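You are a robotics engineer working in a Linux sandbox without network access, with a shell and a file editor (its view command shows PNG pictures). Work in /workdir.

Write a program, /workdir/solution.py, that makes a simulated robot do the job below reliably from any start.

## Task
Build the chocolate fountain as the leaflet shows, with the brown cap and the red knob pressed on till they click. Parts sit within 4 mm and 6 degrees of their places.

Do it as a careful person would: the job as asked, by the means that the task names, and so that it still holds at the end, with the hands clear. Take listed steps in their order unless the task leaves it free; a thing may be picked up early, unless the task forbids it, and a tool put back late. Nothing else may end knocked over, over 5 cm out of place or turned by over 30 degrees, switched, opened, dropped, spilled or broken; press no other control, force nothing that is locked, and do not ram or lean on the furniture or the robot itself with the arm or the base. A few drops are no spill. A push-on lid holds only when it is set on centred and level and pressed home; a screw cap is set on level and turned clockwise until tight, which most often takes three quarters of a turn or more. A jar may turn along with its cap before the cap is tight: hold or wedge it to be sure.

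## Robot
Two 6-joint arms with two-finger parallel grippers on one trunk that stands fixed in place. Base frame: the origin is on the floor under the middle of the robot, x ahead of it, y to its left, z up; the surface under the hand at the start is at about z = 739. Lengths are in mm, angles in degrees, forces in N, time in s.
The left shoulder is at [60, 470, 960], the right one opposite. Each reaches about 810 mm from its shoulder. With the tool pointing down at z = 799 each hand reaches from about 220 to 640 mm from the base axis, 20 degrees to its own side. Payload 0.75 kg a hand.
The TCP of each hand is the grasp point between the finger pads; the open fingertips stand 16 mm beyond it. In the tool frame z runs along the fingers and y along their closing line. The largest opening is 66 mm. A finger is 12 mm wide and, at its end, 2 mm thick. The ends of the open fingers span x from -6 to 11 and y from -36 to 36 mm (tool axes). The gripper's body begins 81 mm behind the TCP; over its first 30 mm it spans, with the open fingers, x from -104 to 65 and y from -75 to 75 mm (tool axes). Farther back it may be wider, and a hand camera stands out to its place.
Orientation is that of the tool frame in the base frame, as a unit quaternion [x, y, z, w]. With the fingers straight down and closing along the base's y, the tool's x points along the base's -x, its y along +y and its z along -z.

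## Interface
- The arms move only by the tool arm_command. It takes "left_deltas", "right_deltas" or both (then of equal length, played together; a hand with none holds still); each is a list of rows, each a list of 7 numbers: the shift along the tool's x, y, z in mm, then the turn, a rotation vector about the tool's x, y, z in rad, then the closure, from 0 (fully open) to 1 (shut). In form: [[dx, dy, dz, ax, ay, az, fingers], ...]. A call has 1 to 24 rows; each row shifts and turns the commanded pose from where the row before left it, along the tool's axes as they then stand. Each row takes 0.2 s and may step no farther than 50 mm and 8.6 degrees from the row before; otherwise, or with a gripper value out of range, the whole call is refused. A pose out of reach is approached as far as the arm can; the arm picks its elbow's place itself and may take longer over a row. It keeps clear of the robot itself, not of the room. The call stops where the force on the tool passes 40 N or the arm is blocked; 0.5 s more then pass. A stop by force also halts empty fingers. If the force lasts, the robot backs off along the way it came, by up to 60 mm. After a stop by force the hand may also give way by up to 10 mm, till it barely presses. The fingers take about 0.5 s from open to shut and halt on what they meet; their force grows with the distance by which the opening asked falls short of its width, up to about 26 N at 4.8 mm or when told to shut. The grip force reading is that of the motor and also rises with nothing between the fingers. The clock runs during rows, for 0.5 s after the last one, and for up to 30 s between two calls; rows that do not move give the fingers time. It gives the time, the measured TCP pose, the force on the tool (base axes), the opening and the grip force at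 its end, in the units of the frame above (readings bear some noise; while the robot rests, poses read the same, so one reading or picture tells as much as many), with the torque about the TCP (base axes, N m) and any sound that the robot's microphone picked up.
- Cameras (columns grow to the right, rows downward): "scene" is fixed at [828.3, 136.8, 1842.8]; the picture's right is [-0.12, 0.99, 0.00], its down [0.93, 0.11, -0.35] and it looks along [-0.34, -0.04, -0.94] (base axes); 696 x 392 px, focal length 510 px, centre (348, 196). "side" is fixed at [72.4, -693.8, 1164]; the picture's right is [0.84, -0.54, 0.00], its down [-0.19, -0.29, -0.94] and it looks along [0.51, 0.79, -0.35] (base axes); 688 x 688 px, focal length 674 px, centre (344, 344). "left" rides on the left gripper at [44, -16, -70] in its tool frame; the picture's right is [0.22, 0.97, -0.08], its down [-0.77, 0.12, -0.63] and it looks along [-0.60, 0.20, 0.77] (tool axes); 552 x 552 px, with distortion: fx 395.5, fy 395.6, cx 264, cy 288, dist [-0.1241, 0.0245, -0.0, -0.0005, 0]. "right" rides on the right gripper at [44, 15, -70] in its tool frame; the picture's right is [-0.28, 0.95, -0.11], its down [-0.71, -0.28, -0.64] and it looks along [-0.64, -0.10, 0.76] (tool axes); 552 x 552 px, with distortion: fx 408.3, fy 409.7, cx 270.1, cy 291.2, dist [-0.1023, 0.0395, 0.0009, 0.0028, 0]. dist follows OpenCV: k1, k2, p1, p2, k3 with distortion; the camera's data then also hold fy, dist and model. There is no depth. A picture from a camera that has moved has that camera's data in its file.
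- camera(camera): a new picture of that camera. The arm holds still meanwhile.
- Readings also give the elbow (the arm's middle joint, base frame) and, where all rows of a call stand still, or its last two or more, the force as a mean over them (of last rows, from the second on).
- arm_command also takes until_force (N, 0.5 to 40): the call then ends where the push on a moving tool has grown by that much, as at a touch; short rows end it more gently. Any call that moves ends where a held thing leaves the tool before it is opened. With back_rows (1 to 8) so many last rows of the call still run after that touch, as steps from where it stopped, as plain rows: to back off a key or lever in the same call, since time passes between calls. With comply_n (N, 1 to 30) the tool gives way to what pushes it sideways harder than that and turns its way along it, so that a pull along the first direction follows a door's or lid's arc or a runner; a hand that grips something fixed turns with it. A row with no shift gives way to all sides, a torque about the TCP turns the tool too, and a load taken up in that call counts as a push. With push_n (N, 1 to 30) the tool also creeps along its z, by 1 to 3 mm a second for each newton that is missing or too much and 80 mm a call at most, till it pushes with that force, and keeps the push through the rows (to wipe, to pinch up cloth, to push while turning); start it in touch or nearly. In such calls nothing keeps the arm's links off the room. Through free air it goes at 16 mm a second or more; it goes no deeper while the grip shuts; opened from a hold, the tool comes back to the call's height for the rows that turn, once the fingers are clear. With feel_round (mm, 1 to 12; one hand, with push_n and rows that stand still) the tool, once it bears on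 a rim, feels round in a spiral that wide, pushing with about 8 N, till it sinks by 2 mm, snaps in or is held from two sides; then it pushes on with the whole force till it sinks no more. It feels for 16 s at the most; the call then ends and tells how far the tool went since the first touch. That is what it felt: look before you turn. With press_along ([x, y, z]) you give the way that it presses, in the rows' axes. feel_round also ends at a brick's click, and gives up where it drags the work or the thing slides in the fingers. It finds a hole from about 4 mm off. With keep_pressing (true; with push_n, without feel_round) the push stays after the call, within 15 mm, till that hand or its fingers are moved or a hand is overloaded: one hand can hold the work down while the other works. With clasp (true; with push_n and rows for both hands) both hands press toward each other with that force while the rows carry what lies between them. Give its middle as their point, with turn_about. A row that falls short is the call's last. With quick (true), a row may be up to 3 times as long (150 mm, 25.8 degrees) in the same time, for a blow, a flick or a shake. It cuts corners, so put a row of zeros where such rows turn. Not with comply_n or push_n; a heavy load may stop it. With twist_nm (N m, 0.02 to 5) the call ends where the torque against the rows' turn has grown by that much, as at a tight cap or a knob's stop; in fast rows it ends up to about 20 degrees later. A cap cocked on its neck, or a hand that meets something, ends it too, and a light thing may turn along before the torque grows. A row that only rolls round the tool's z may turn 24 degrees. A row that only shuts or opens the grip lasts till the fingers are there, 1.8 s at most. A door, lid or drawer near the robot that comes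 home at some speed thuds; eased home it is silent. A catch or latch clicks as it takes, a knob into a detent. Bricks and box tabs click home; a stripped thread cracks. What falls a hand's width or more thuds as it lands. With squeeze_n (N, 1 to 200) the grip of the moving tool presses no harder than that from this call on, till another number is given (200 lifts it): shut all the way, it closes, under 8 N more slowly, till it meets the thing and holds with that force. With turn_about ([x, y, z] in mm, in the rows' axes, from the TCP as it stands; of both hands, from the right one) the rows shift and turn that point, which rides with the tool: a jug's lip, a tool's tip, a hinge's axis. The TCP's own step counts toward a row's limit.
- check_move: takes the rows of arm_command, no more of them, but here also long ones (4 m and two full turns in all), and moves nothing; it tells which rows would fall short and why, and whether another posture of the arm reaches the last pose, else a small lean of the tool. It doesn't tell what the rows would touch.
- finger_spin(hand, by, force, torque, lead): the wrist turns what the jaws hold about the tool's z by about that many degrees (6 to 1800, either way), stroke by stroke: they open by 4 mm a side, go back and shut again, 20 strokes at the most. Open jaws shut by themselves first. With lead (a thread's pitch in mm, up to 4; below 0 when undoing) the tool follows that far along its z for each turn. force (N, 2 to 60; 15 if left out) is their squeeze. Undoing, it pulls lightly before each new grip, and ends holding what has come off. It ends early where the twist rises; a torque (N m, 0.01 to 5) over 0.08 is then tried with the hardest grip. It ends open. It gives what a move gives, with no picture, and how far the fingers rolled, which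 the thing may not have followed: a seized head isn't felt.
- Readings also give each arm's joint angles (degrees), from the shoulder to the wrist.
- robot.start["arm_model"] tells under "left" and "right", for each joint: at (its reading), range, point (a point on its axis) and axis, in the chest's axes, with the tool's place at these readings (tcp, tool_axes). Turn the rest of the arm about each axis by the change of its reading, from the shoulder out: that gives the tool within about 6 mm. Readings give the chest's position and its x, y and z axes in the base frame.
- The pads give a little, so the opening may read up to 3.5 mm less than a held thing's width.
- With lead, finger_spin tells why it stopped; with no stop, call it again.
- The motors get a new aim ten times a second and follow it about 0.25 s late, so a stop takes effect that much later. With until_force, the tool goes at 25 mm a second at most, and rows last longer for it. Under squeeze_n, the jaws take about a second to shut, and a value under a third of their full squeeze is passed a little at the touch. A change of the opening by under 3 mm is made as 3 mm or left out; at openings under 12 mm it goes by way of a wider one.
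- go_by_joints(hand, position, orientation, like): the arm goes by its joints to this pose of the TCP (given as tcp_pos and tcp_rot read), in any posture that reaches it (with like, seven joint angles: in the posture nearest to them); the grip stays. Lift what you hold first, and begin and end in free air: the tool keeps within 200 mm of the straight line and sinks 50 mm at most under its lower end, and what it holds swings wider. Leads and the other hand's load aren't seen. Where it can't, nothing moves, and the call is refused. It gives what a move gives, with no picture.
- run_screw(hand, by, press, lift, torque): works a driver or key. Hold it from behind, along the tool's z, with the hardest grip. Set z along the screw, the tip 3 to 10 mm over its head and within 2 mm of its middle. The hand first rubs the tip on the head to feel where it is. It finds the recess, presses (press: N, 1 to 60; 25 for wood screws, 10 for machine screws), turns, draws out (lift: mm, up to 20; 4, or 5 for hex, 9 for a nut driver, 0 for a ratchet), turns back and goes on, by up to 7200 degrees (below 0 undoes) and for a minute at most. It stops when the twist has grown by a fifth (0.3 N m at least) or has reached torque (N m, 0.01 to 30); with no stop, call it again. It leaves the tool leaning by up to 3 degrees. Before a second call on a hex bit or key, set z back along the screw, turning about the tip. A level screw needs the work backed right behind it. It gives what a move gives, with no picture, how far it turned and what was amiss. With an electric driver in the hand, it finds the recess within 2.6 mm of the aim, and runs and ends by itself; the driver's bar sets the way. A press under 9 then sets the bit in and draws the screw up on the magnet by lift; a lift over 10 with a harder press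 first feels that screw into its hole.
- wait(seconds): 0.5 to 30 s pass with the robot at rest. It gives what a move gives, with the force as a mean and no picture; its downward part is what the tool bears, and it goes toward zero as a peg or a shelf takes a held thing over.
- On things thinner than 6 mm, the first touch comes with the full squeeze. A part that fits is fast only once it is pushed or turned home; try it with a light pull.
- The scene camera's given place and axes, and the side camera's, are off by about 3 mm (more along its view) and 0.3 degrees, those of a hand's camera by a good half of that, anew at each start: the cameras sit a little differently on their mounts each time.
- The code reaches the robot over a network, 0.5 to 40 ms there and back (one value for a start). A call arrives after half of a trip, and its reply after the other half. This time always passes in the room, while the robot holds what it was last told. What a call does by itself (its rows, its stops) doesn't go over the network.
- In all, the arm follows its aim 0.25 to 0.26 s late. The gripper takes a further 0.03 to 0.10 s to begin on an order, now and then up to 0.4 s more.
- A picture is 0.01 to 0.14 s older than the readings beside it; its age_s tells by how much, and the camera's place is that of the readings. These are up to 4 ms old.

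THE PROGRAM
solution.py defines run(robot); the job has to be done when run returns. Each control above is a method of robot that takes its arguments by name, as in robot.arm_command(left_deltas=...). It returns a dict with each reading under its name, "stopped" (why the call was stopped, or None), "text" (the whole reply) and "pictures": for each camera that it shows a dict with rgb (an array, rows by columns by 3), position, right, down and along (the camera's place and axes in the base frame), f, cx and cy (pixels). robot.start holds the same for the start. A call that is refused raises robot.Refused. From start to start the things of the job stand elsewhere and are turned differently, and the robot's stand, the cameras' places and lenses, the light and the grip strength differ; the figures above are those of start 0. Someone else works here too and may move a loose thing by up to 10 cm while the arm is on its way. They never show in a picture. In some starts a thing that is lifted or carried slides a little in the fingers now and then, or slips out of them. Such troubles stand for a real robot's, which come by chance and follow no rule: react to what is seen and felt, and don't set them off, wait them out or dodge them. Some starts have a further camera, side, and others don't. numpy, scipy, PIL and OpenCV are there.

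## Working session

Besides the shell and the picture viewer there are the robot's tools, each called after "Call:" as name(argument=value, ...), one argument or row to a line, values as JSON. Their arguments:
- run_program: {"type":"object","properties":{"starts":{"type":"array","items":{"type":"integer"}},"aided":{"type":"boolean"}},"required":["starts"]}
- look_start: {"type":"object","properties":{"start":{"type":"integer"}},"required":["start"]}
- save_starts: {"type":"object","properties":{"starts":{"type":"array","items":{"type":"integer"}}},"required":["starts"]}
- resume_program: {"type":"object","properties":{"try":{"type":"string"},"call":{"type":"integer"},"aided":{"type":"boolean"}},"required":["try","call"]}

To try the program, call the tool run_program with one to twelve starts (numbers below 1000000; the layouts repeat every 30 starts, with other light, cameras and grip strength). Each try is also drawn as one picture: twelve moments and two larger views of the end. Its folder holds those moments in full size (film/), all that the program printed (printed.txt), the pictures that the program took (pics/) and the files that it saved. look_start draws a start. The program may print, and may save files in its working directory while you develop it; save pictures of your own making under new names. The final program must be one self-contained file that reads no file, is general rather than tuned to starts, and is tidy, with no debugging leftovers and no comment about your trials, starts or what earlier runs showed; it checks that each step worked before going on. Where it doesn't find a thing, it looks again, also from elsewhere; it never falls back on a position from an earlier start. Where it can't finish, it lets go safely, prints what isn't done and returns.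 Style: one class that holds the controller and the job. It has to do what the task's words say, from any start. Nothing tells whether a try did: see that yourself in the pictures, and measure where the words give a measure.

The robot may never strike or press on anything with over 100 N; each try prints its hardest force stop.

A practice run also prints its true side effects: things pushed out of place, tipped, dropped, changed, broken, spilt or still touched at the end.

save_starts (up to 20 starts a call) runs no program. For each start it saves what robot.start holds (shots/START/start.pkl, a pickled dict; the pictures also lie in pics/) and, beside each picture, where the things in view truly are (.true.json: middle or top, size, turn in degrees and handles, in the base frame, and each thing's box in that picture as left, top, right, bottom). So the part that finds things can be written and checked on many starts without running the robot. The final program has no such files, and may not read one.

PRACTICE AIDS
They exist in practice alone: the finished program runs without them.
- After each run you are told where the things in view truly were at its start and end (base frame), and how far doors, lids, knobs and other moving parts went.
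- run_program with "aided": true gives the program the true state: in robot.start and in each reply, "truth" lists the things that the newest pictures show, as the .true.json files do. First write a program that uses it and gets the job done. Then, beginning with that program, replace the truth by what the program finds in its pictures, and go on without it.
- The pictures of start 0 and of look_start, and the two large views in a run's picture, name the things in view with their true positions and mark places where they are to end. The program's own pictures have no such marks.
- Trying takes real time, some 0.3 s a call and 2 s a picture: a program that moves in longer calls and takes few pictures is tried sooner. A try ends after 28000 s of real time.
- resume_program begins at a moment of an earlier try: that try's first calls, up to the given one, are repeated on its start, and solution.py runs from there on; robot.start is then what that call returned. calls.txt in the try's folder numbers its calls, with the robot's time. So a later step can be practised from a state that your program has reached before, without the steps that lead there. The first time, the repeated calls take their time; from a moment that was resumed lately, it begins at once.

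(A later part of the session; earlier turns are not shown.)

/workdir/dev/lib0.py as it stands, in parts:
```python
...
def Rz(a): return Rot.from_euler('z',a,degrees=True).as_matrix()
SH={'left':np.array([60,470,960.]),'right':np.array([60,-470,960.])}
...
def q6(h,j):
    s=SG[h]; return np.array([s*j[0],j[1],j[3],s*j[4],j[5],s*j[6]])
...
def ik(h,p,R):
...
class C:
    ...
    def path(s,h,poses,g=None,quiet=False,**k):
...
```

Call:
run_program(
  starts=[3],
  aided=true,
)

```text
start 3: the program ran to its end; ended at 329 s after 245 calls; force stops 0; side effects: none; picture: runs/005_start3/film.png
truly, at the start (base frame, mm): fountain base middle [450.0, 20.0, 775.0], turned -78.0 degrees; fountain basin middle [342.0, 251.0, 748.0], turned 1.0 degrees; shaft seal middle [452.0, 440.0, 737.0], turned 172.0 degrees; tower tube middle [617.0, 322.0, 795.0], turned 1.0 degrees; long spacer middle [380.0, 362.0, 748.0], turned 56.0 degrees; large tier middle [590.0, -291.0, 746.0], turned -143.0 degrees; short spacer middle [534.0, 263.0, 744.0], turned -106.0 degrees; medium tier middle [444.0, -261.0, 746.0], turned 15.0 degrees; short spacer middle [460.0, 182.0, 744.0], turned -73.0 degrees; small tier middle [586.0, -424.0, 746.0], turned -168.0 degrees; tower crown middle [477.0, -399.0, 744.0], turned -168.0 degrees; white auger middle [580.0, 182.0, 819.0], turned -29.0 degrees; auger guide middle [512.0, 363.0, 746.0], turned -19.0 degrees; skewer cup middle [717.0, -384.0, 765.0], turned -83.0 degrees; auger cap middle [313.0, -93.0, 742.0], turned 44.0 degrees; switch knob middle [576.0, 92.0, 740.0], turned -93.0 degrees
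truly, at the end (base frame, mm): fountain base middle [450.0, 20.0, 775.0], turned -78.0 degrees; fountain basin middle [342.0, 251.0, 748.0], turned 1.0 degrees; shaft seal middle [452.0, 440.0, 737.0], turned 172.0 degrees; tower tube middle [617.0, 322.0, 795.0], turned 1.0 degrees; long spacer middle [380.0, 362.0, 748.0], turned 56.0 degrees; large tier middle [590.0, -291.0, 746.0], turned -143.0 degrees; short spacer middle [534.0, 263.0, 744.0], turned -106.0 degrees; medium tier middle [444.0, -261.0, 746.0], turned 15.0 degrees; short spacer middle [460.0, 182.0, 744.0], turned -73.0 degrees; small tier middle [586.0, -424.0, 746.0], turned -168.0 degrees; tower crown middle [477.0, -399.0, 744.0], turned -168.0 degrees; white auger middle [580.0, 182.0, 819.0], turned -29.0 degrees; auger guide middle [512.0, 363.0, 746.0], turned -19.0 degrees; skewer cup middle [814.0, -407.0, 765.0], turned -79.0 degrees; auger cap middle [313.0, -93.0, 742.0], turned 44.0 degrees; switch knob middle [576.0, 92.0, 740.0], turned -93.0 degrees
.79  0.5 ] None [-3.3, -3.6, -0.2] 65.9 288.1 {}
r [313. -93. 812.] err [2.3 6.9 8.8] dq [ 0.37 -0.44 -1.4  -1.2   1.24  1.1 ] None [0.7, 0.4, 2.3] 65.9 289.5 {}
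r [313. -93. 947.] err [-0.3 -0.7 -6.5] dq [ 0.27  0.89 -0.18 -0.8   0.39  1.2 ] None [-0.7, -0.1, -1.9] 65.9 290.8 {}
pin
r [415.96 -80.91 947.  ] err [-2.6  2.3  2.2] dq [ 0.35  0.07 -0.57  0.    0.71  0.9 ] None [-4.9, -6.4, -1.3] 65.9 295.6 {}
r [415.96 -80.91 817.  ] err [0.4 7.  8.7] dq [ 0.45 -0.11 -1.61  0.    1.22  0.7 ] None [1.3, 0.5, 2.1] 65.9 296.9 {}
r [415.96 -80.91 947.  ] err [ -2.2   2.2 -12.5] dq [ 0.35  1.67 -0.67  0.    0.51  0.7 ] None [0.1, 0.9, -3.2] 65.9 298.2 {}
r [402.46 -95.67 947.  ] err [-0.4  4.8 -3.5] dq [ 0.45  1.27 -1.6  -0.2   1.43  0.6 ] None [3.1, 4.0, -1.1] 65.9 299.5 {}
r [402.46 -95.67 822.  ] err [0.2 5.9 8.4] dq [ 0.55 -0.52 -0.92 -1.    0.94  0.9 ] None [0.5, 0.2, 1.2] 65.9 300.9 {}
r [402.46 -95.67 947.  ] err [ -2.7   0.8 -10.2] dq [ 0.35  1.07 -0.1  -0.4   0.43  1.  ] None [-0.5, 0.2, -2.6] 65.9 302.2 {}
r [429.46 -66.15 947.  ] err [-2.2  1.4  1.8] dq [ 0.35 -0.09 -0.28 -0.3   0.57  0.3 ] None [-4.5, -4.8, -2.1] 65.9 307.1 {}
r [429.46 -66.15 827.  ] err [0.7 5.8 9.4] dq [ 0.45 -0.4  -1.25 -0.7   1.05  0.9 ] None [0.7, 0.9, 2.2] 65.9 308.4 {}
r [429.46 -66.15 947.  ] err [ -2.3   0.4 -11.6] dq [ 0.35  1.21 -0.08 -0.5   0.37  0.9 ] None [0.1, -0.3, -2.4] 65.9 309.8 {}
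hole
r [481.54 -65.86 947.  ] err [-0.4  3.2  2.4] dq [ 0.21  2.18 -4.69  0.1   2.9   1.1 ] None [-8.1, -7.0, -2.3] 65.9 314.5 {}
r [481.54 -65.86 807.  ] err [0.9 5.3 6.4] dq [ 0.31  0.61 -2.42  0.    1.81  0.9 ] None [1.3, 1.4, -0.3] 65.9 315.9 {}
r [481.54 -65.86 947.  ] err [ 0.2  3.3 -0.5] dq [ 0.21  2.48 -4.69  0.    2.8   0.9 ] None [-7.2, -6.7, -2.5] 65.9 317.2 {}
r [467.1 -79.7 947. ] err [ 1.   4.3 -6.2] dq [ 0.31  1.63 -1.89 -0.1   1.56  0.6 ] None [5.8, 5.1, 0.6] 65.9 318.5 {}
r [467.1 -79.7 812. ] err [1.6 5.9 9. ] dq [ 0.31 -0.25 -1.44 -0.    1.48  0.5 ] None [0.4, 0.3, 2.3] 65.9 319.8 {}
r [467.1 -79.7 947. ] err [ -1.6   1.  -11.7] dq [ 0.21  1.43 -0.59 -0.1   0.86  0.6 ] None [-0.2, -0.4, -2.7] 65.9 321.2 {}
r [495.98 -52.01 947.  ] err [-0.7  0.6  2.5] dq [ 0.21  0.06 -0.57 -0.2   0.71  0.2 ] None [-5.8, -6.4, -1.6] 65.9 326.2 {}
r [495.98 -52.01 817.  ] err [2.2 5.  9.7] dq [ 0.31 -0.11 -1.73 -0.4   1.44  0.8 ] None [1.0, 0.2, 1.4] 65.9 327.5 {}
r [495.98 -52.01 947.  ] err [ -0.4   0.3 -15.1] dq [ 0.21  1.76 -0.57 -0.4   0.51  0.9 ] None [0.5, 0.3, -2.7] 65.9 328.9 {}
```

```bash
cd /workdir && cat > dev/sheet.py <<'EOF'
import cv2,numpy as np,sys,glob,os
def sheet(files,out,cols=6,w=276,rot=False):
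    ims=[]
    for f in files:
        im=cv2.imread(f) if isinstance(f,str) else f[1]
        if rot: im=im[::-1,::-1]
        s=w/max(im.shape[:2]); im=cv2.resize(im,None,fx=s,fy=s,interpolation=cv2.INTER_AREA if s<1 else cv2.INTER_CUBIC)
        o=np.zeros((w,w,3),np.uint8); o[:im.shape[0],:im.shape[1]]=im[:w,:w]
        cv2.putText(o,os.path.basename(f)[:-4] if isinstance(f,str) else f[0],(3,13),0,.45,(0,255,255),1); ims.append(o)
    while len(ims)%cols: ims.append(ims[0]*0)
    cv2.imwrite(out,np.vstack([np.hstack(ims[i:i+cols]) for i in range(0,len(ims),cols)]))
if __name__=='__main__':
    sheet(sys.argv[4:],sys.argv[1],int(sys.argv[2]),int(sys.argv[3]))
EOF
python3 dev/sheet.py tmp/a.png 10 190 $(ls runs/005_start3/pics/*.png | tail -n +5); grep -v '{}' runs/005_start3/printed.txt | cut -c1-300
```

```text
hub
switch knob
unreach left [559.87 103.82 947.  ] 5
short spacer
white auger
fountain basin
short spacer
tower tube
long spacer
auger guide
shaft seal
small tier
tower crown
skewer cup
unreach right [ 697.17 -386.6   947.  ] 5
large tier
medium tier
auger cap
pin
hole
```

View /workdir/tmp/a.png

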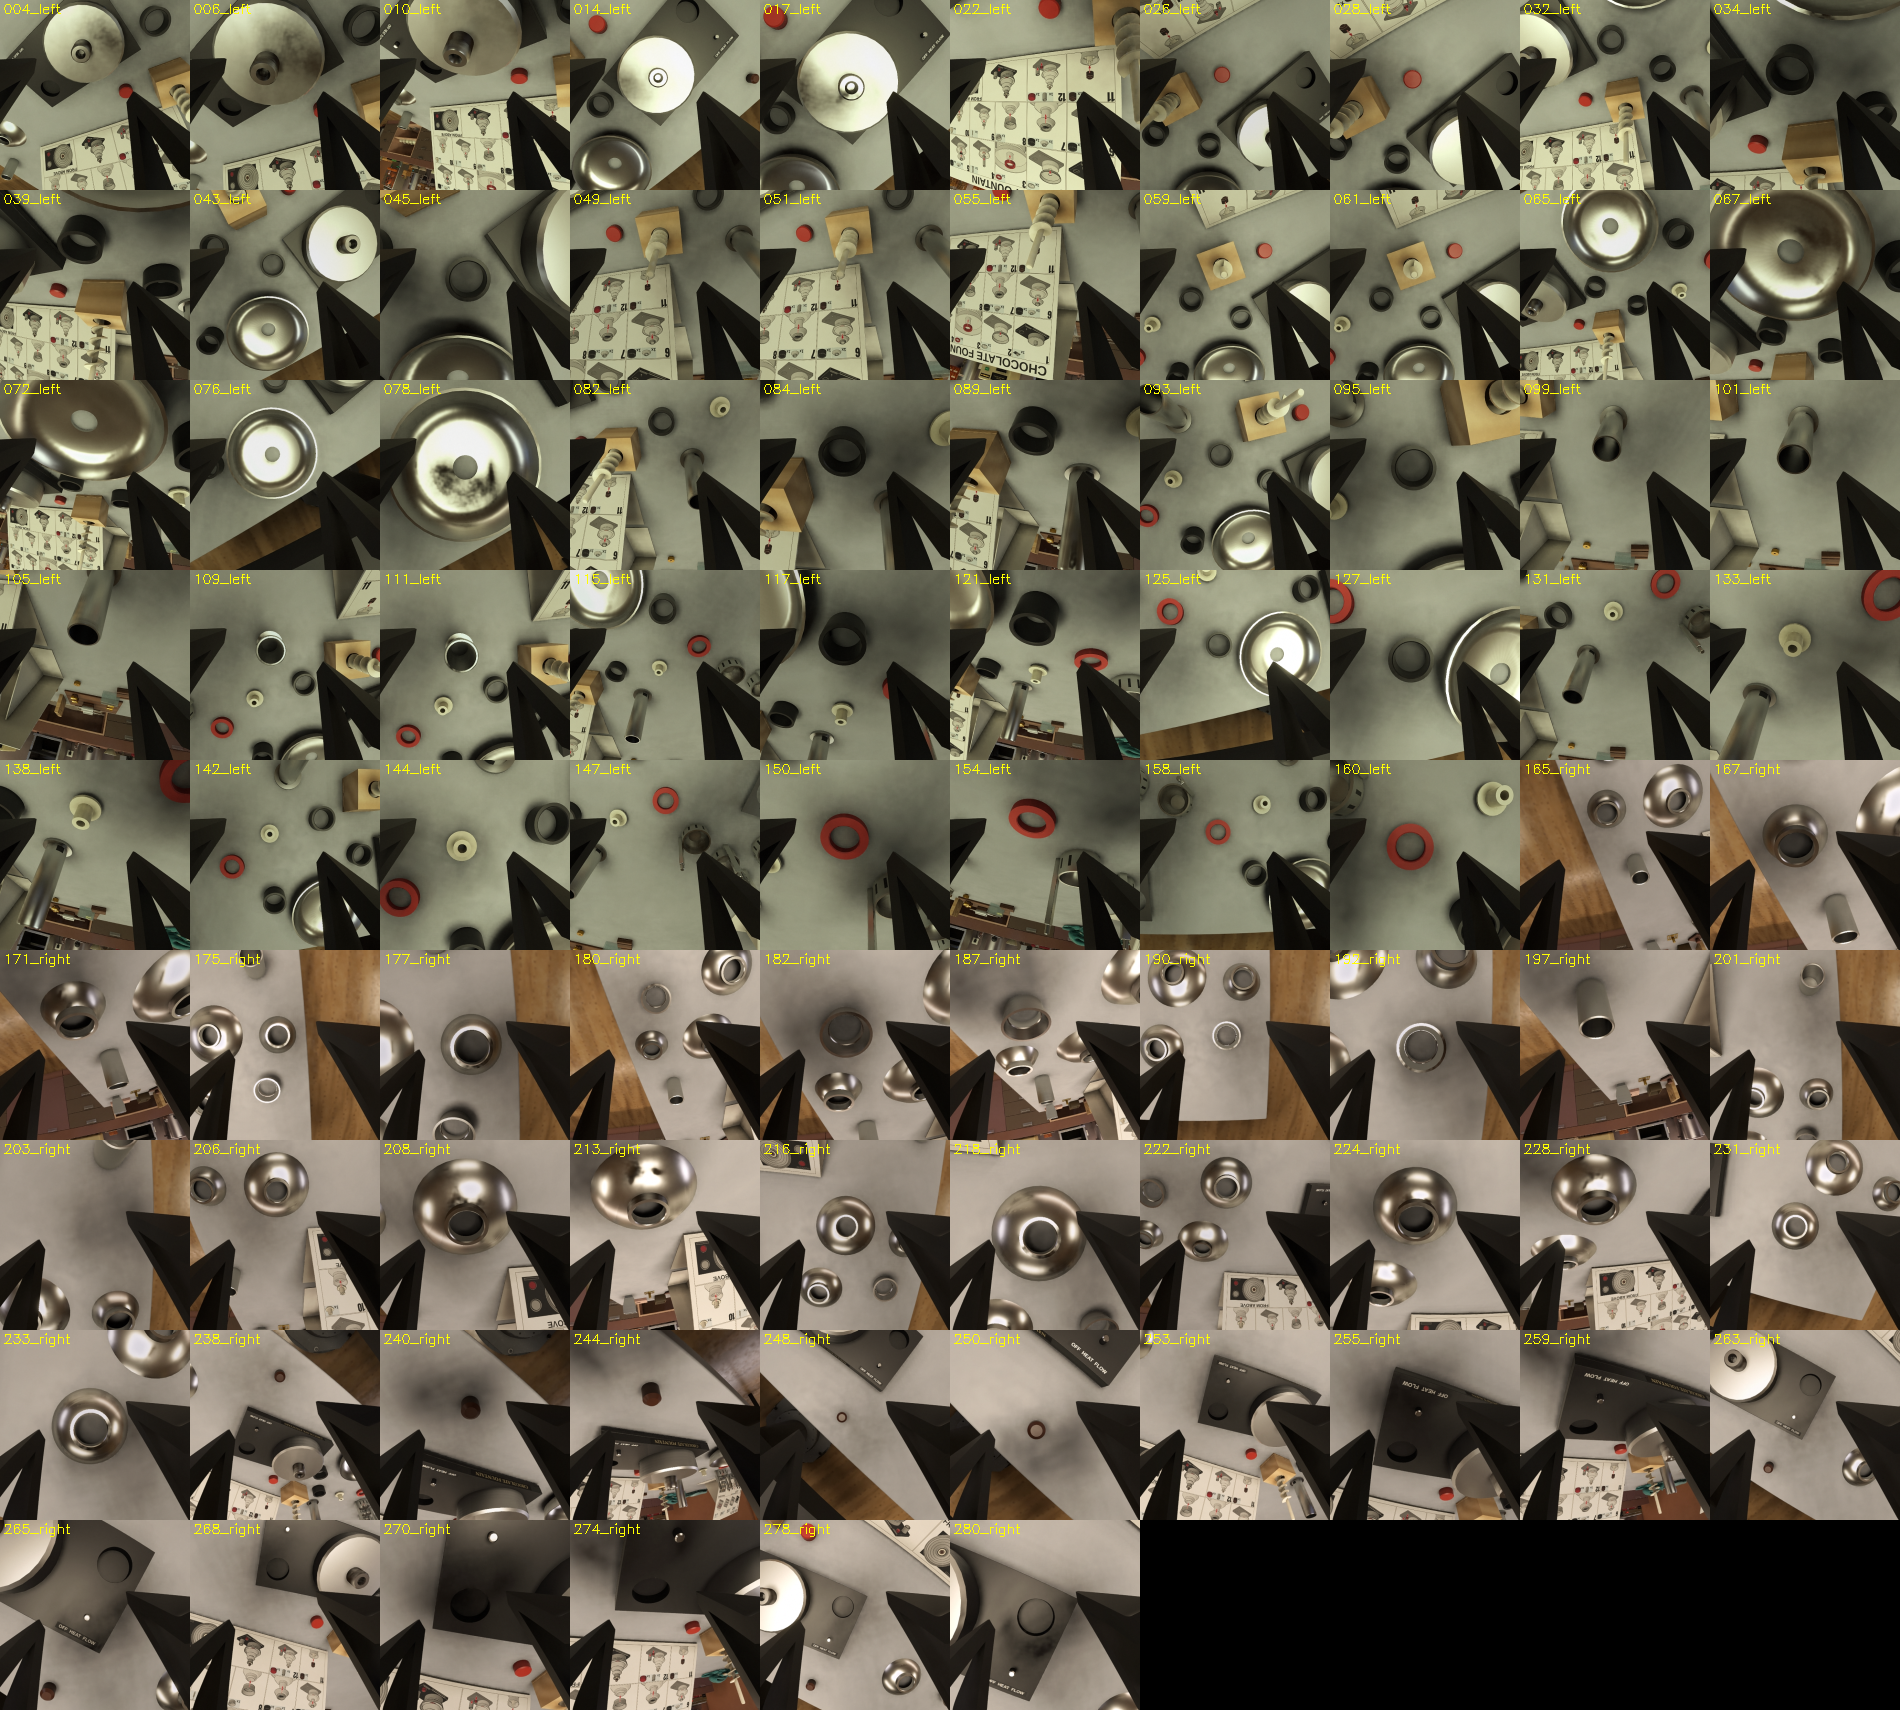

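```bash
cd /workdir && python3 -c "
import sys; sys.path.insert(0,'dev')
from sheet import *
def crop(n,x,y,r):
    f=glob.glob(f'runs/005_start3/pics/{n:03d}_*.png')[0]; im=cv2.imread(f); x=int(x*552/190);y=int(y*552/190)
    im=cv2.copyMakeBorder(im,200,200,200,200,0)[y+200-r:y+200+r,x+200-r:x+200+r][::-1,::-1]
    return (str(n),(255*(im/255.)**.65).astype(np.uint8))
sheet([crop(6,73,68,80),crop(10,77,50,80),crop(17,90,87,60),crop(55,95,35,125),crop(61,80,77,80),crop(138,85,52,70),crop(138,45,125,150),crop(171,73,60,110),crop(187,72,65,90),crop(192,90,97,90),crop(244,80,62,50),crop(259,80,70,40),crop(270,90,85,80),crop(22,100,12,50),crop(197,75,60,100),crop(213,72,40,160)],'tmp/a.png',4,400)
"
```

```text
(no output)
```

View /workdir/tmp/a.png

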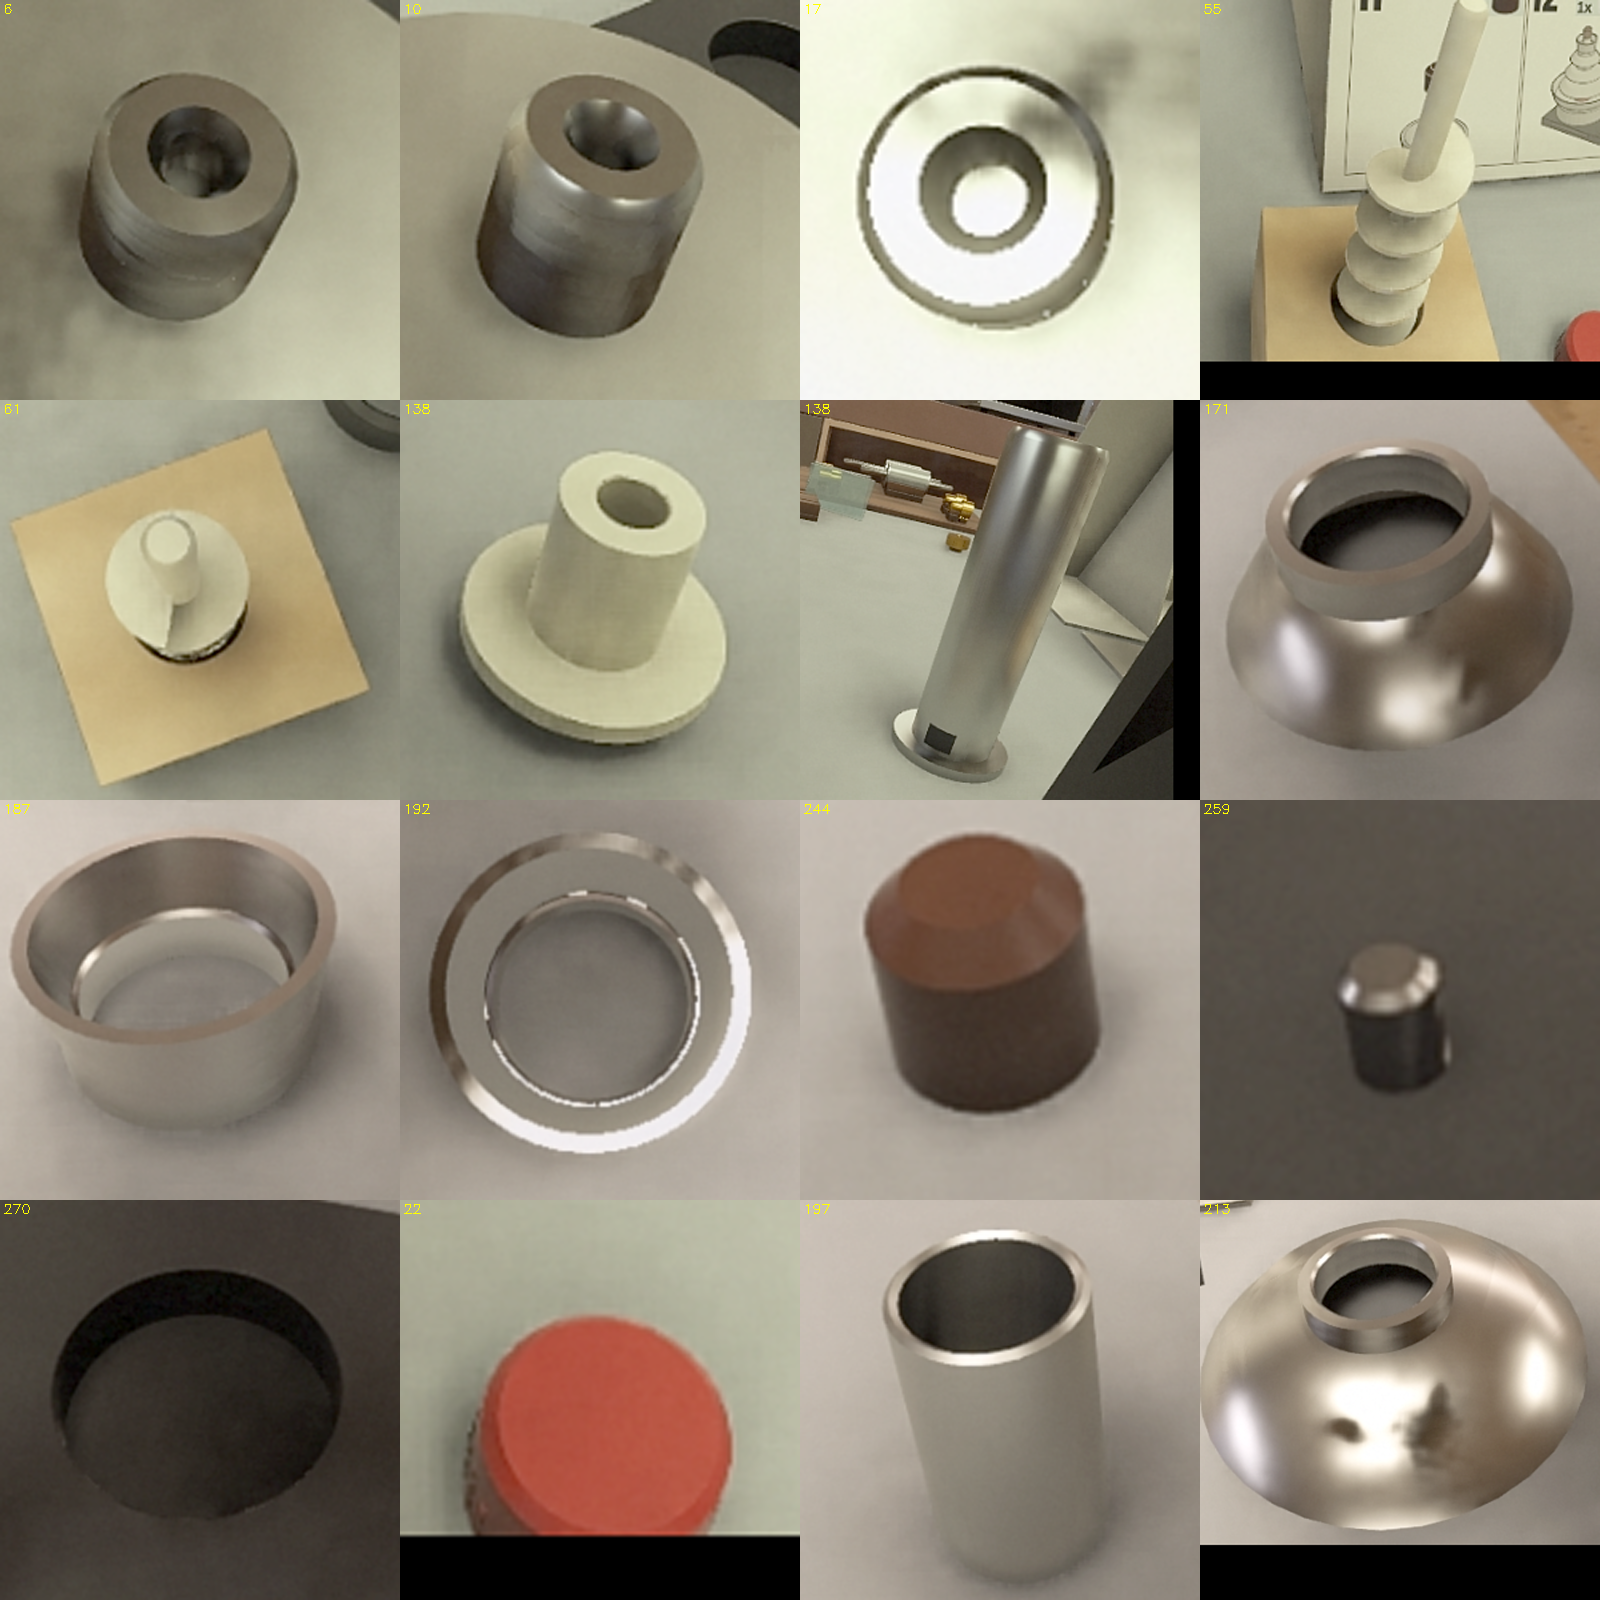

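```bash
cd /workdir && cat > dev/vis0.py <<'EOF'
import numpy as np, cv2, pickle, glob, json
from scipy.spatial.transform import Rotation as Rot
from lib0 import *
def rv(v): return cv2.Rodrigues(np.asarray(v,float))[0]
class View:
    def __init__(s,c,rgb,name=''):
        s.c=c; s.rgb=rgb; s.name=name
        R=np.c_[c['right'],c['down'],c['along']]; u,_,v=np.linalg.svd(R); s.R=u@v; s.p=np.array(c['position'],float)
        s.R0,s.p0=s.R.copy(),s.p.copy()
        s.mask=np.ones(rgb.shape[:2],np.uint8)
    @property
    def L(s): return cv2.GaussianBlur(np.sqrt(s.rgb.astype(np.float32)+10)*24,(0,0),.7)
    def pc(s,x):
        c=s.c; z=np.maximum(x[:,2],1); u=x[:,0]/z; v=x[:,1]/z
        if 'dist' in c:
            k1,k2,p1,p2,k3=c['dist']; r2=np.minimum(u*u+v*v,1.6); k=1+k1*r2+k2*r2*r2
            u,v=u*k+2*p1*u*v+p2*(r2+2*u*u), v*k+p1*(r2+2*v*v)+2*p2*u*v
        return np.c_[c['cx']+c['f']*u,c['cy']+c.get('fy',c['f'])*v]-.5
    def proj(s,X): return s.pc((X-s.p)@s.R)
    def ok(s,u):
        h,w=s.mask.shape; k=(u[:,0]>3)&(u[:,0]<w-4)&(u[:,1]>3)&(u[:,1]<h-4)
        k[k]=s.mask[u[k,1].astype(int),u[k,0].astype(int)]>0
        return k
def hidden(prof,X,eye,eps=.4):
    """X, eye in the local frame"""
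    d=eye-X; d=d/np.linalg.norm(d,axis=1)[:,None]
    r0,z0=prof[:-1].T; dr,dz=np.diff(prof,axis=0).T
    dz=np.where(abs(dz)<1e-3,1e-3,dz); k=dr/dz
    rr=r0+k*(X[:,2:]-z0); kd=k*d[:,2:]
    a=(d[:,:2]**2).sum(1)[:,None]-kd**2; b=(X[:,:2]*d[:,:2]).sum(1)[:,None]-rr*kd; c=(X[:,:2]**2).sum(1)[:,None]-rr**2
    D=b*b-a*c; sq=np.sqrt(np.maximum(D,0)); out=np.zeros(len(X),bool)
    for sg in(-1,1):
        t=(-b+sg*sq)/np.where(abs(a)<1e-12,1e-12,a); w=(X[:,2:]+t*d[:,2:]-z0)/dz
        out|=((D>0)&(t>eps)&(w>=0)&(w<=1)).any(1)
    return out
def contour(prof,eye,step):
    """profile runs from the bottom inside, outwards, up, inwards. returns (pos along profile, angle, tangent)"""
    d=np.diff(prof,axis=0); ln=np.hypot(*d.T); n=np.c_[d[:,1],-d[:,0]]/ln[:,None]
    er=np.hypot(*eye[:2])+1e-9; ea=np.arctan2(eye[1],eye[0])
    k=n[:,1]*(eye[2]-prof[:-1,1])-n[:,0]*prof[:-1,0]
    closed=np.allclose(prof[0],prof[-1]); S=[];A=[];T=[]
    for i in range(len(d)):
        if abs(k[i])<abs(n[i,0])*er:
            m=max(1,int(ln[i]/step))
            for a in ea+np.array([-1,1])*np.arccos(-k[i]/(n[i,0]*er)):
                S.append(i+(np.arange(m)+.5)/m); A.append(np.full(m,a)); T.append(np.tile([d[i,0]*np.cos(a),d[i,0]*np.sin(a),d[i,1]]/ln[i],(m,1)))
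        if prof[i,0]<.1 : continue
        m=max(12,int(6.28*prof[i,0]/step)); a=np.arange(m)*2*np.pi/m
        f1=n[i,0]*er*np.cos(a)+k[i]>0; f0=n[i-1,0]*er*np.cos(a)+k[i-1]>0
        keep=f1 if (i==0 and not closed) else (f0|f1) if n[i]@n[i-1]<.85 else f0!=f1
        a=a[keep]+ea; S.append(np.full(len(a),float(i))); A.append(a); T.append(np.c_[-np.sin(a),np.cos(a),0*a])
    return np.concatenate(S),np.concatenate(A),np.vstack(T)
def pts(prof,S,A):
    i=np.arange(len(prof)); r=np.interp(S,i,prof[:,0]); return np.c_[r*np.cos(A),r*np.sin(A),np.interp(S,i,prof[:,1])]
def profile_search(L,u,n,reach):
    d=np.arange(-reach-1,reach+1.1,1,dtype=np.float32); t=np.c_[-n[:,1],n[:,0]]; V=0
    for o in(-1.3,0,1.3):
        m=((u+o*t)[:,None]+d[None,:,None]*n[:,None]).astype(np.float32)
        V=V+cv2.remap(L,m,None,cv2.INTER_LINEAR,borderMode=cv2.BORDER_REPLICATE)/3
    g=np.sqrt((np.diff(V,axis=1)**2).mean(2)); a,b,c=g[:,:-2],g[:,1:-1],g[:,2:]
    pk=(b>a)&(b>=c); pos=(d[1:-2]+.5)[None]+np.where(pk,.5*(a-c)/np.minimum(a-2*b+c,-1e-6),0)
    return pos,np.where(pk,b,0)
def load_run(run):
    log=pickle.load(open(run+'/log.pkl','rb')); files=sorted(glob.glob(run+'/pics/*.png'),key=lambda f:int(f.split('/')[-1].split('_')[0])); files=[f for f in files if '/000_' not in f]
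    V=[]; 
    for cam,c in log[0]['reply']['pictures'].items():
        if cam in('scene','side'): V.append(View(c,cv2.imread(f'{run}/pics/000_{cam}.png')[:,:,::-1],cam)); V[-1].f=cam
    cams=[e for e in log if e['name']=='camera']; assert len(cams)==len(files)
    for e,f in zip(cams,files):
        v=View(e['reply']['pictures'][e['args']],cv2.imread(f)[:,:,::-1],e['args']); v.e=e; v.f=f.split('/')[-1][:-4]; V.append(v)
        if v.name in SH:
            v.tp=np.array(e['last'][v.name+'_tcp_pos']); v.tR=Rot.from_quat(e['last'][v.name+'_tcp_rot']).as_matrix(); v.q=q6(v.name,e['last'][v.name+'_joint angles']); v.qc=ik(v.name,*e['cmd'][v.name])
    for h in SH:
        l=[v.rgb.max(2) for v in V if v.name==h]
        if not l: continue
        m=np.percentile(l,90,axis=0)>75
        m=cv2.erode(m.astype(np.uint8),np.ones((13,13)))
        for v in V:
            if v.name==h: v.mask=m
    return log,V
EOF
cat > dev/geo.py <<'EOF'
import sys; sys.path.insert(0,'/workdir/dev')
from vis0 import *
from sheet import sheet
G=dict(sp_o=23.5,sp_i=19,sp_l=33,sp_s=24,se_o=24,se_i=14.5,se_h=9.7,
 tu_f=26,tu_fh=4,tu_o=17,tu_i=14.5,tu_h=131,
 ti_o=23,ti_i=19,ti_h=28,ti_c=18,tl=63.7,tm=51.3,ts=39.5,tl1=56,tm1=46,ts1=36,tl2=44,tm2=37,ts2=31,
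 cr_b=23,cr_t=28,cr_ti=25,cr_h=25,cr_k=10,cr_i=19,cr_ih=10,
 gu_f=17.5,gu_f0=7,gu_f1=10,gu_b=13,gu_o=9.5,gu_i=5,gu_h=29,
 cu_o=20,cu_i=17,cu_h=67.3,ca_o=10.6,ca_t=6.5,ca_k=16.5,ca_h=20.3,kn_o=15,kn_t=13,kn_k=14,kn_h=16.3,
 ba_i=14.5,ba_t=3,ba_o=83,ba_oi=80,ba_h=33,ba_k=25,ba_b=66,
 pl_x=118,pl_y=72.2,pl_h=22,hub_x=-47,dr_o=62,dr_k=55,dr_t=57,dr_h=63,hu_o=13,hu_k=86,hu_t=11,hu_i=6,hu_h=88.5,
 pin_x=80,pin_y=-35,pin_r=4,pin_t=2.7,pin_h=33,ho_x=80,ho_y=34,ho_r=22,ho_z=10,au_r=4,au_h=175,bl=33,bl_h=50)
def models(g):
    g=type('G',(),g); ring=lambda i,o,h:[(i,0),(o,0),(o,h),(i,h),(i,0)]
    tier=lambda r,r1,r2:[(r,0),(r1,g.ti_c/3),(r2,g.ti_c*2/3),(g.ti_o,g.ti_c),(g.ti_o,g.ti_h),(g.ti_i,g.ti_h),(g.ti_i,16)]
    M={'long spacer':ring(g.sp_i,g.sp_o,g.sp_l),'short spacer':ring(g.sp_i,g.sp_o,g.sp_s),'shaft seal':ring(g.se_i,g.se_o,g.se_h),
    'tower tube':[(g.tu_i,0),(g.tu_f,0),(g.tu_f,g.tu_fh),(g.tu_o,g.tu_fh),(g.tu_o,g.tu_h),(g.tu_i,g.tu_h),(g.tu_i,0)],
    'large tier':tier(g.tl,g.tl1,g.tl2),'medium tier':tier(g.tm,g.tm1,g.tm2),'small tier':tier(g.ts,g.ts1,g.ts2),
    'tower crown':[(g.cr_i,0),(g.cr_b,0),(g.cr_b,g.cr_k),(g.cr_t,g.cr_h),(g.cr_ti,g.cr_h),(g.cr_i+1.5,g.cr_ih),(g.cr_i,g.cr_ih),(g.cr_i,0)],
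    'auger guide':[(g.gu_i,0),(g.gu_b,0),(g.gu_b,g.gu_f0),(g.gu_f,g.gu_f0),(g.gu_f,g.gu_f1),(g.gu_o,g.gu_f1),(g.gu_o,g.gu_h),(g.gu_i,g.gu_h),(g.gu_i,0)],
    'skewer cup':[(g.cu_o,0),(g.cu_o,g.cu_h),(g.cu_i,g.cu_h),(g.cu_i,3)],
    'auger cap':[(g.ca_o,0),(g.ca_o,g.ca_k),(g.ca_t,g.ca_h),(0,g.ca_h)],'switch knob':[(g.kn_o,0),(g.kn_o,g.kn_k),(g.kn_t,g.kn_h),(0,g.kn_h)],
    'fountain basin':[(g.ba_i,0),(g.ba_b,0),(g.ba_o,g.ba_k),(g.ba_o,g.ba_h),(g.ba_oi,g.ba_h),(g.ba_oi,g.ba_k),(73,12),(66,5),(60,g.ba_t),(g.ba_i,g.ba_t),(g.ba_i,0)],
    'white auger':[(g.au_r,125),(g.au_r,g.au_h),(0,g.au_h)]}
    M={k:[(np.array(v,float),np.zeros(3))] for k,v in M.items()}
    M['fountain base']=[(np.array([(g.dr_o,g.pl_h),(g.dr_o,g.dr_k),(g.dr_t,g.dr_h),(g.hu_o,g.dr_h),(g.hu_o,g.hu_k),(g.hu_t,g.hu_h),(g.hu_i,g.hu_h),(4.5,78)]),np.array([g.hub_x,0,0])),
      (np.array([(g.pin_r,g.pl_h),(g.pin_r,g.pin_h-1.3),(g.pin_t,g.pin_h),(0,g.pin_h)]),np.array([g.pin_x,g.pin_y,0])),
      (np.array([(g.ho_r+15,g.pl_h),(g.ho_r,g.pl_h),(g.ho_r,g.ho_z),(0,g.ho_z)]),np.array([g.ho_x,g.ho_y,0])),
      (np.array([g.pl_x,g.pl_y,g.pl_h]),np.zeros(3))]
    return M
def boxhid(b,X,eye):
    d=eye-X; d/=np.linalg.norm(d,axis=1)[:,None]; lo=(np.array([-b[0],-b[1],0])+.1-X)/d; hi=(b-.1-X)/d
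    a=np.minimum(lo,hi).max(1); c=np.maximum(lo,hi).min(1); return (a<c)&(a>0)
def boxpts(step,b):
    P=[];T=[]
    for ax in(0,1):
        t=np.linspace(-.97,.97,int(2*b[ax]/step))
        for s in(-1,1):
            for z in(0,1):
                p=np.zeros((len(t),3)); p[:,ax]=t; p[:,1-ax]=s; p[:,2]=z; P.append(p); T.append(np.tile(np.eye(3)[ax],(len(t),1)))
    return np.vstack(P),np.vstack(T)
def local(M,o,k,S,A):
    prof,off=M[o['name']][k]
    return S*prof if prof.ndim==1 else pts(prof,S,A)+off
def features(v,objs,M,s,px=5):
    out=[]
    for i,o in enumerate(objs):
        R=Rz(o['yaw']); eye=(v.p-o['p'])@R/s; x=(o['p']-v.p)@v.R
        if x[2]<.4*np.linalg.norm(x) and np.linalg.norm(x)>200: continue
        for k,(prof,off) in enumerate(M[o['name']]):
            step=px*np.linalg.norm(eye-off)/v.c['f']
            if prof.ndim==1: S,T=boxpts(step,prof); A=S
            else: S,A,T=contour(prof,eye-off,step)
            X=local(M,o,k,S,A)*s@R.T+o['p']; keep=v.ok(v.proj(X))
            if k==2 or o['name']=='white auger': keep&=S>0
            if keep.any(): out.append([i,k,S[keep],A[keep],X[keep],T[keep]@R.T])
    if not out: return out
    X=np.vstack([f[4] for f in out]); hid=np.zeros(len(X),bool)
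    for o in objs:
        R=Rz(o['yaw']); eye=(v.p-o['p'])@R/s; Y=(X-o['p'])@R/s
        for prof,off in M[o['name']]+([(np.array([(45,0),(45,52),(14,52),(14,120),(0,120.)]),0)] if o['name']=='white auger' else []):
            hid|=boxhid(prof,Y,eye) if prof.ndim==1 else hidden(prof,Y-off,eye-off)
    j=0
    for f in out:
        n=len(f[2]); f[2:]=[a[~hid[j:j+n]] for a in f[2:]]; j+=n
    return [f for f in out if len(f[2])]
def normals(v,X,T):
    u=v.proj(X); t=v.proj(X+.1*T)-u; t/=np.linalg.norm(t,axis=1)[:,None]+1e-12; return u,np.c_[-t[:,1],t[:,0]]
def jac(v,X,u,n): return np.stack([((v.proj(X+.01*e)-u)*n).sum(1)/.01 for e in np.eye(3)],1)
def fitcam(v,objs,M,s,reach,coarse=0):
    L=v.L
    for rc in reach:
        F=features(v,objs,M,s)
        if not F: v.score=0; return
        X=np.vstack([f[4] for f in F]); u,n=normals(v,X,np.vstack([f[5] for f in F]))
        g=jac(v,X,u,n); J=-np.c_[g,np.cross(X-v.p,g)]
        pos,w=profile_search(L,u,n,rc); w=np.minimum(w/8,1)*(w>2); x=np.zeros(6)
        P=np.diag([1/5**2]*3+[1/.03**2]*3)*10
        if coarse:
            sm=cv2.GaussianBlur(w.astype(np.float32),(0,1),3,sigmaY=.01); best=-1
            c=np.radians(np.random.default_rng(0).uniform(-coarse,coarse,(3000,3)))
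            r=np.clip(np.round(c@J[:,3:].T+rc).astype(int),0,sm.shape[1]-1); x[3:]=c[sm[np.arange(len(u)),r].sum(1).argmax()]; coarse=0; rc=10
        for sg in np.geomspace(rc/2,1,8):
            e=pos-(J@x)[:,None]; k=w*np.exp(-e*e/2/sg**2); j=k.argmax(1); i=np.arange(len(u)); k=k[i,j]
            x=np.linalg.solve((J.T*k)@J/sg**2+P,(J.T*k)@pos[i,j]/sg**2)
        v.p=v.p+x[:3]; v.R=rv(x[3:])@v.R; v.score=k.mean(); v.n=len(u); v.H=(J.T*k)@J
def draw(v,objs,M,s,z=2):
    im=cv2.resize((255*(v.rgb[:,:,::-1]/255.)**.7).astype(np.uint8),None,fx=z,fy=z,interpolation=cv2.INTER_CUBIC)
    for f in features(v,objs,M,s):
        for p in (v.proj(f[4])+.5)*z-.5: cv2.circle(im,tuple((p*16).astype(int)),16,(0,255,0),-1,cv2.LINE_AA,4)
    return im
def bundle(V,objs,G,s,keys,sg=1.5,reach=6):
    M=models(G); Md=[models({**G,k:G[k]+.01}) for k in keys]; no=len(objs); N=len(keys)+3*no; H=np.eye(N)*.3; b=np.zeros(N); st=[]; tot=[]
    for v in V:
        F=features(v,objs,M,s)
        if not F or v.score<.25: continue
        X=np.vstack([f[4] for f in F]); u,n=normals(v,X,np.vstack([f[5] for f in F])); g=jac(v,X,u,n); Jc=-np.c_[g,np.cross(X-v.p,g)]
        pos,w=profile_search(v.L,u,n,reach); w=np.minimum(w/10,1)*(w>2); k=w*np.exp(-pos*pos/2/sg**2); j=k.argmax(1); i=np.arange(len(u)); k=k[i,j]; e=pos[i,j]
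        J=np.zeros((len(u),N)); a=0
        for f in F:
            sl=slice(a,a+len(f[2])); a=sl.stop; o=objs[f[0]]; R=Rz(o['yaw']); Y=local(M,o,*f[1:4])
            for q,m in enumerate(Md):
                p0,p1=M[o['name']][f[1]],m[o['name']][f[1]]
                if (p0[0]!=p1[0]).any() or (p0[1]!=p1[1]).any(): J[sl,q]=((local(m,o,*f[1:4])-Y)*s@R.T*g[sl]).sum(1)/.01
            c=len(keys)+3*f[0]; J[sl,c:c+2]=g[sl,:2]
            if f[0]==0: J[sl,c+2]=np.radians(np.cross(f[4]-o['p'],g[sl])[:,2])
        A=np.linalg.inv((Jc.T*k)@Jc+np.diag([.1]*3+[1e4]*3)); B=(J.T*k)@Jc; bc=(Jc.T*k)@e
        H+=(J.T*k)@J-B@A@B.T; b+=(J.T*k)@e-B@A@bc; st.append((v,A,B,bc)); tot.append(k.mean())
    for i,o in enumerate(objs):
        c=len(keys)+3*i; H[c,c]+=30; H[c+1,c+1]+=30; b[c:c+2]+=30*(o['centre'][:2]-o['p'][:2])
    x=np.linalg.solve(H,b)
    for q,k in enumerate(keys): G[k]+=x[q]
    for i,o in enumerate(objs): c=len(keys)+3*i; o['p'][:2]+=x[c:c+2]; o['yaw']+=x[c+2]
    for v,A,B,bc in st: y=A@(bc-B.T@x); v.p=v.p+y[:3]; v.R=rv(y[3:])@v.R
    print('bundle',len(st),np.mean(tot).round(3),abs(x).max().round(2),flush=True)
def things(log):
    objs=[dict(t,p=np.array([*t['centre'][:2],log[0]['reply']['truth'][0]['foot_top_z'][0]])) for t in log[0]['reply']['truth']]
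    return objs,np.sum([sum(o['size']) for o in objs])/2759.*235/236
if __name__=='__main__':
    log,V=load_run('runs/005_start3'); objs,s=things(log); print(s); s=228/236; M=models(G)
    for v in V:
        if v.name in SH:
            t,r={'left':([.3,4.6,-5.1],[-.5,2.2,.1]),'right':([-1,-3,-3],[-1.4,-2,0])}[v.name]; D=v.tR@np.diag([-1,1,-1.]); dR=rv(D@np.radians(r))
            v.R=dR@v.R; v.p=v.tp+dR@(v.p-v.tp)+t
        fitcam(v,objs,M,s,(40,12,6) if v.name in SH else (6,4),2.5 if v.name in SH else 0)
    print([(v.f[:3],round(float(v.score),2)) for v in V])
    pickle.dump([(v.p,v.R,v.score) for v in V],open('tmp/poses.pkl','wb'))
    sheet([(v.f,draw(v,objs,M,s,1)) for v in V[1::10]],'tmp/a.png',4,450)
EOF
time python3 dev/geo.py
```

```text
1.0278840896664843
[('sce', 0.75), ('sid', 0.75), ('004', 0.5), ('006', 0.44), ('010', 0.42), ('014', 0.59), ('017', 0.37), ('022', 0.59), ('026', 0.56), ('028', 0.57), ('032', 0.62), ('034', 0.68), ('039', 0.48), ('043', 0.51), ('045', 0.46), ('049', 0.7), ('051', 0.71), ('055', 0.78), ('059', 0.67), ('061', 0.7), ('065', 0.71), ('067', 0.71), ('072', 0.7), ('076', 0.76), ('078', 0.75), ('082', 0.74), ('084', 0.7), ('089', 0.7), ('093', 0.66), ('095', 0.68), ('099', 0.56), ('101', 0.6), ('105', 0.7), ('109', 0.78), ('111', 0.42), ('115', 0.77), ('117', 0.61), ('121', 0.64), ('125', 0.82), ('127', 0.67), ('131', 0.7), ('133', 0.59), ('138', 0.54), ('142', 0.79), ('144', 0.74), ('147', 0.76), ('150', 0.68), ('154', 0.76), ('158', 0.82), ('160', 0.71), ('165', 0.79), ('167', 0.72), ('171', 0.67), ('175', 0.76), ('177', 0.73), ('180', 0.76), ('182', 0.71), ('187', 0.43), ('190', 0.78), ('192', 0.77), ('197', 0.58), ('201', 0.64), ('203', 0.42), ('206', 0.72), ('208', 0.69), ('213', 0.62), ('216', 0.65), ('218', 0.67), ('222',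 0.71), ('224', 0.67), ('228', 0.67), ('231', 0.75), ('233', 0.68), ('238', 0.59), ('240', 0.6), ('244', 0.62), ('248', 0.59), ('250', 0.64), ('253', 0.54), ('255', 0.52), ('259', 0.59), ('263', 0.61), ('265', 0.48), ('268', 0.47), ('270', 0.49), ('274', 0.51), ('278', 0.6), ('280', 0.47)]
real	0m10.282s
user	0m14.712s
sys	0m0.564s
```

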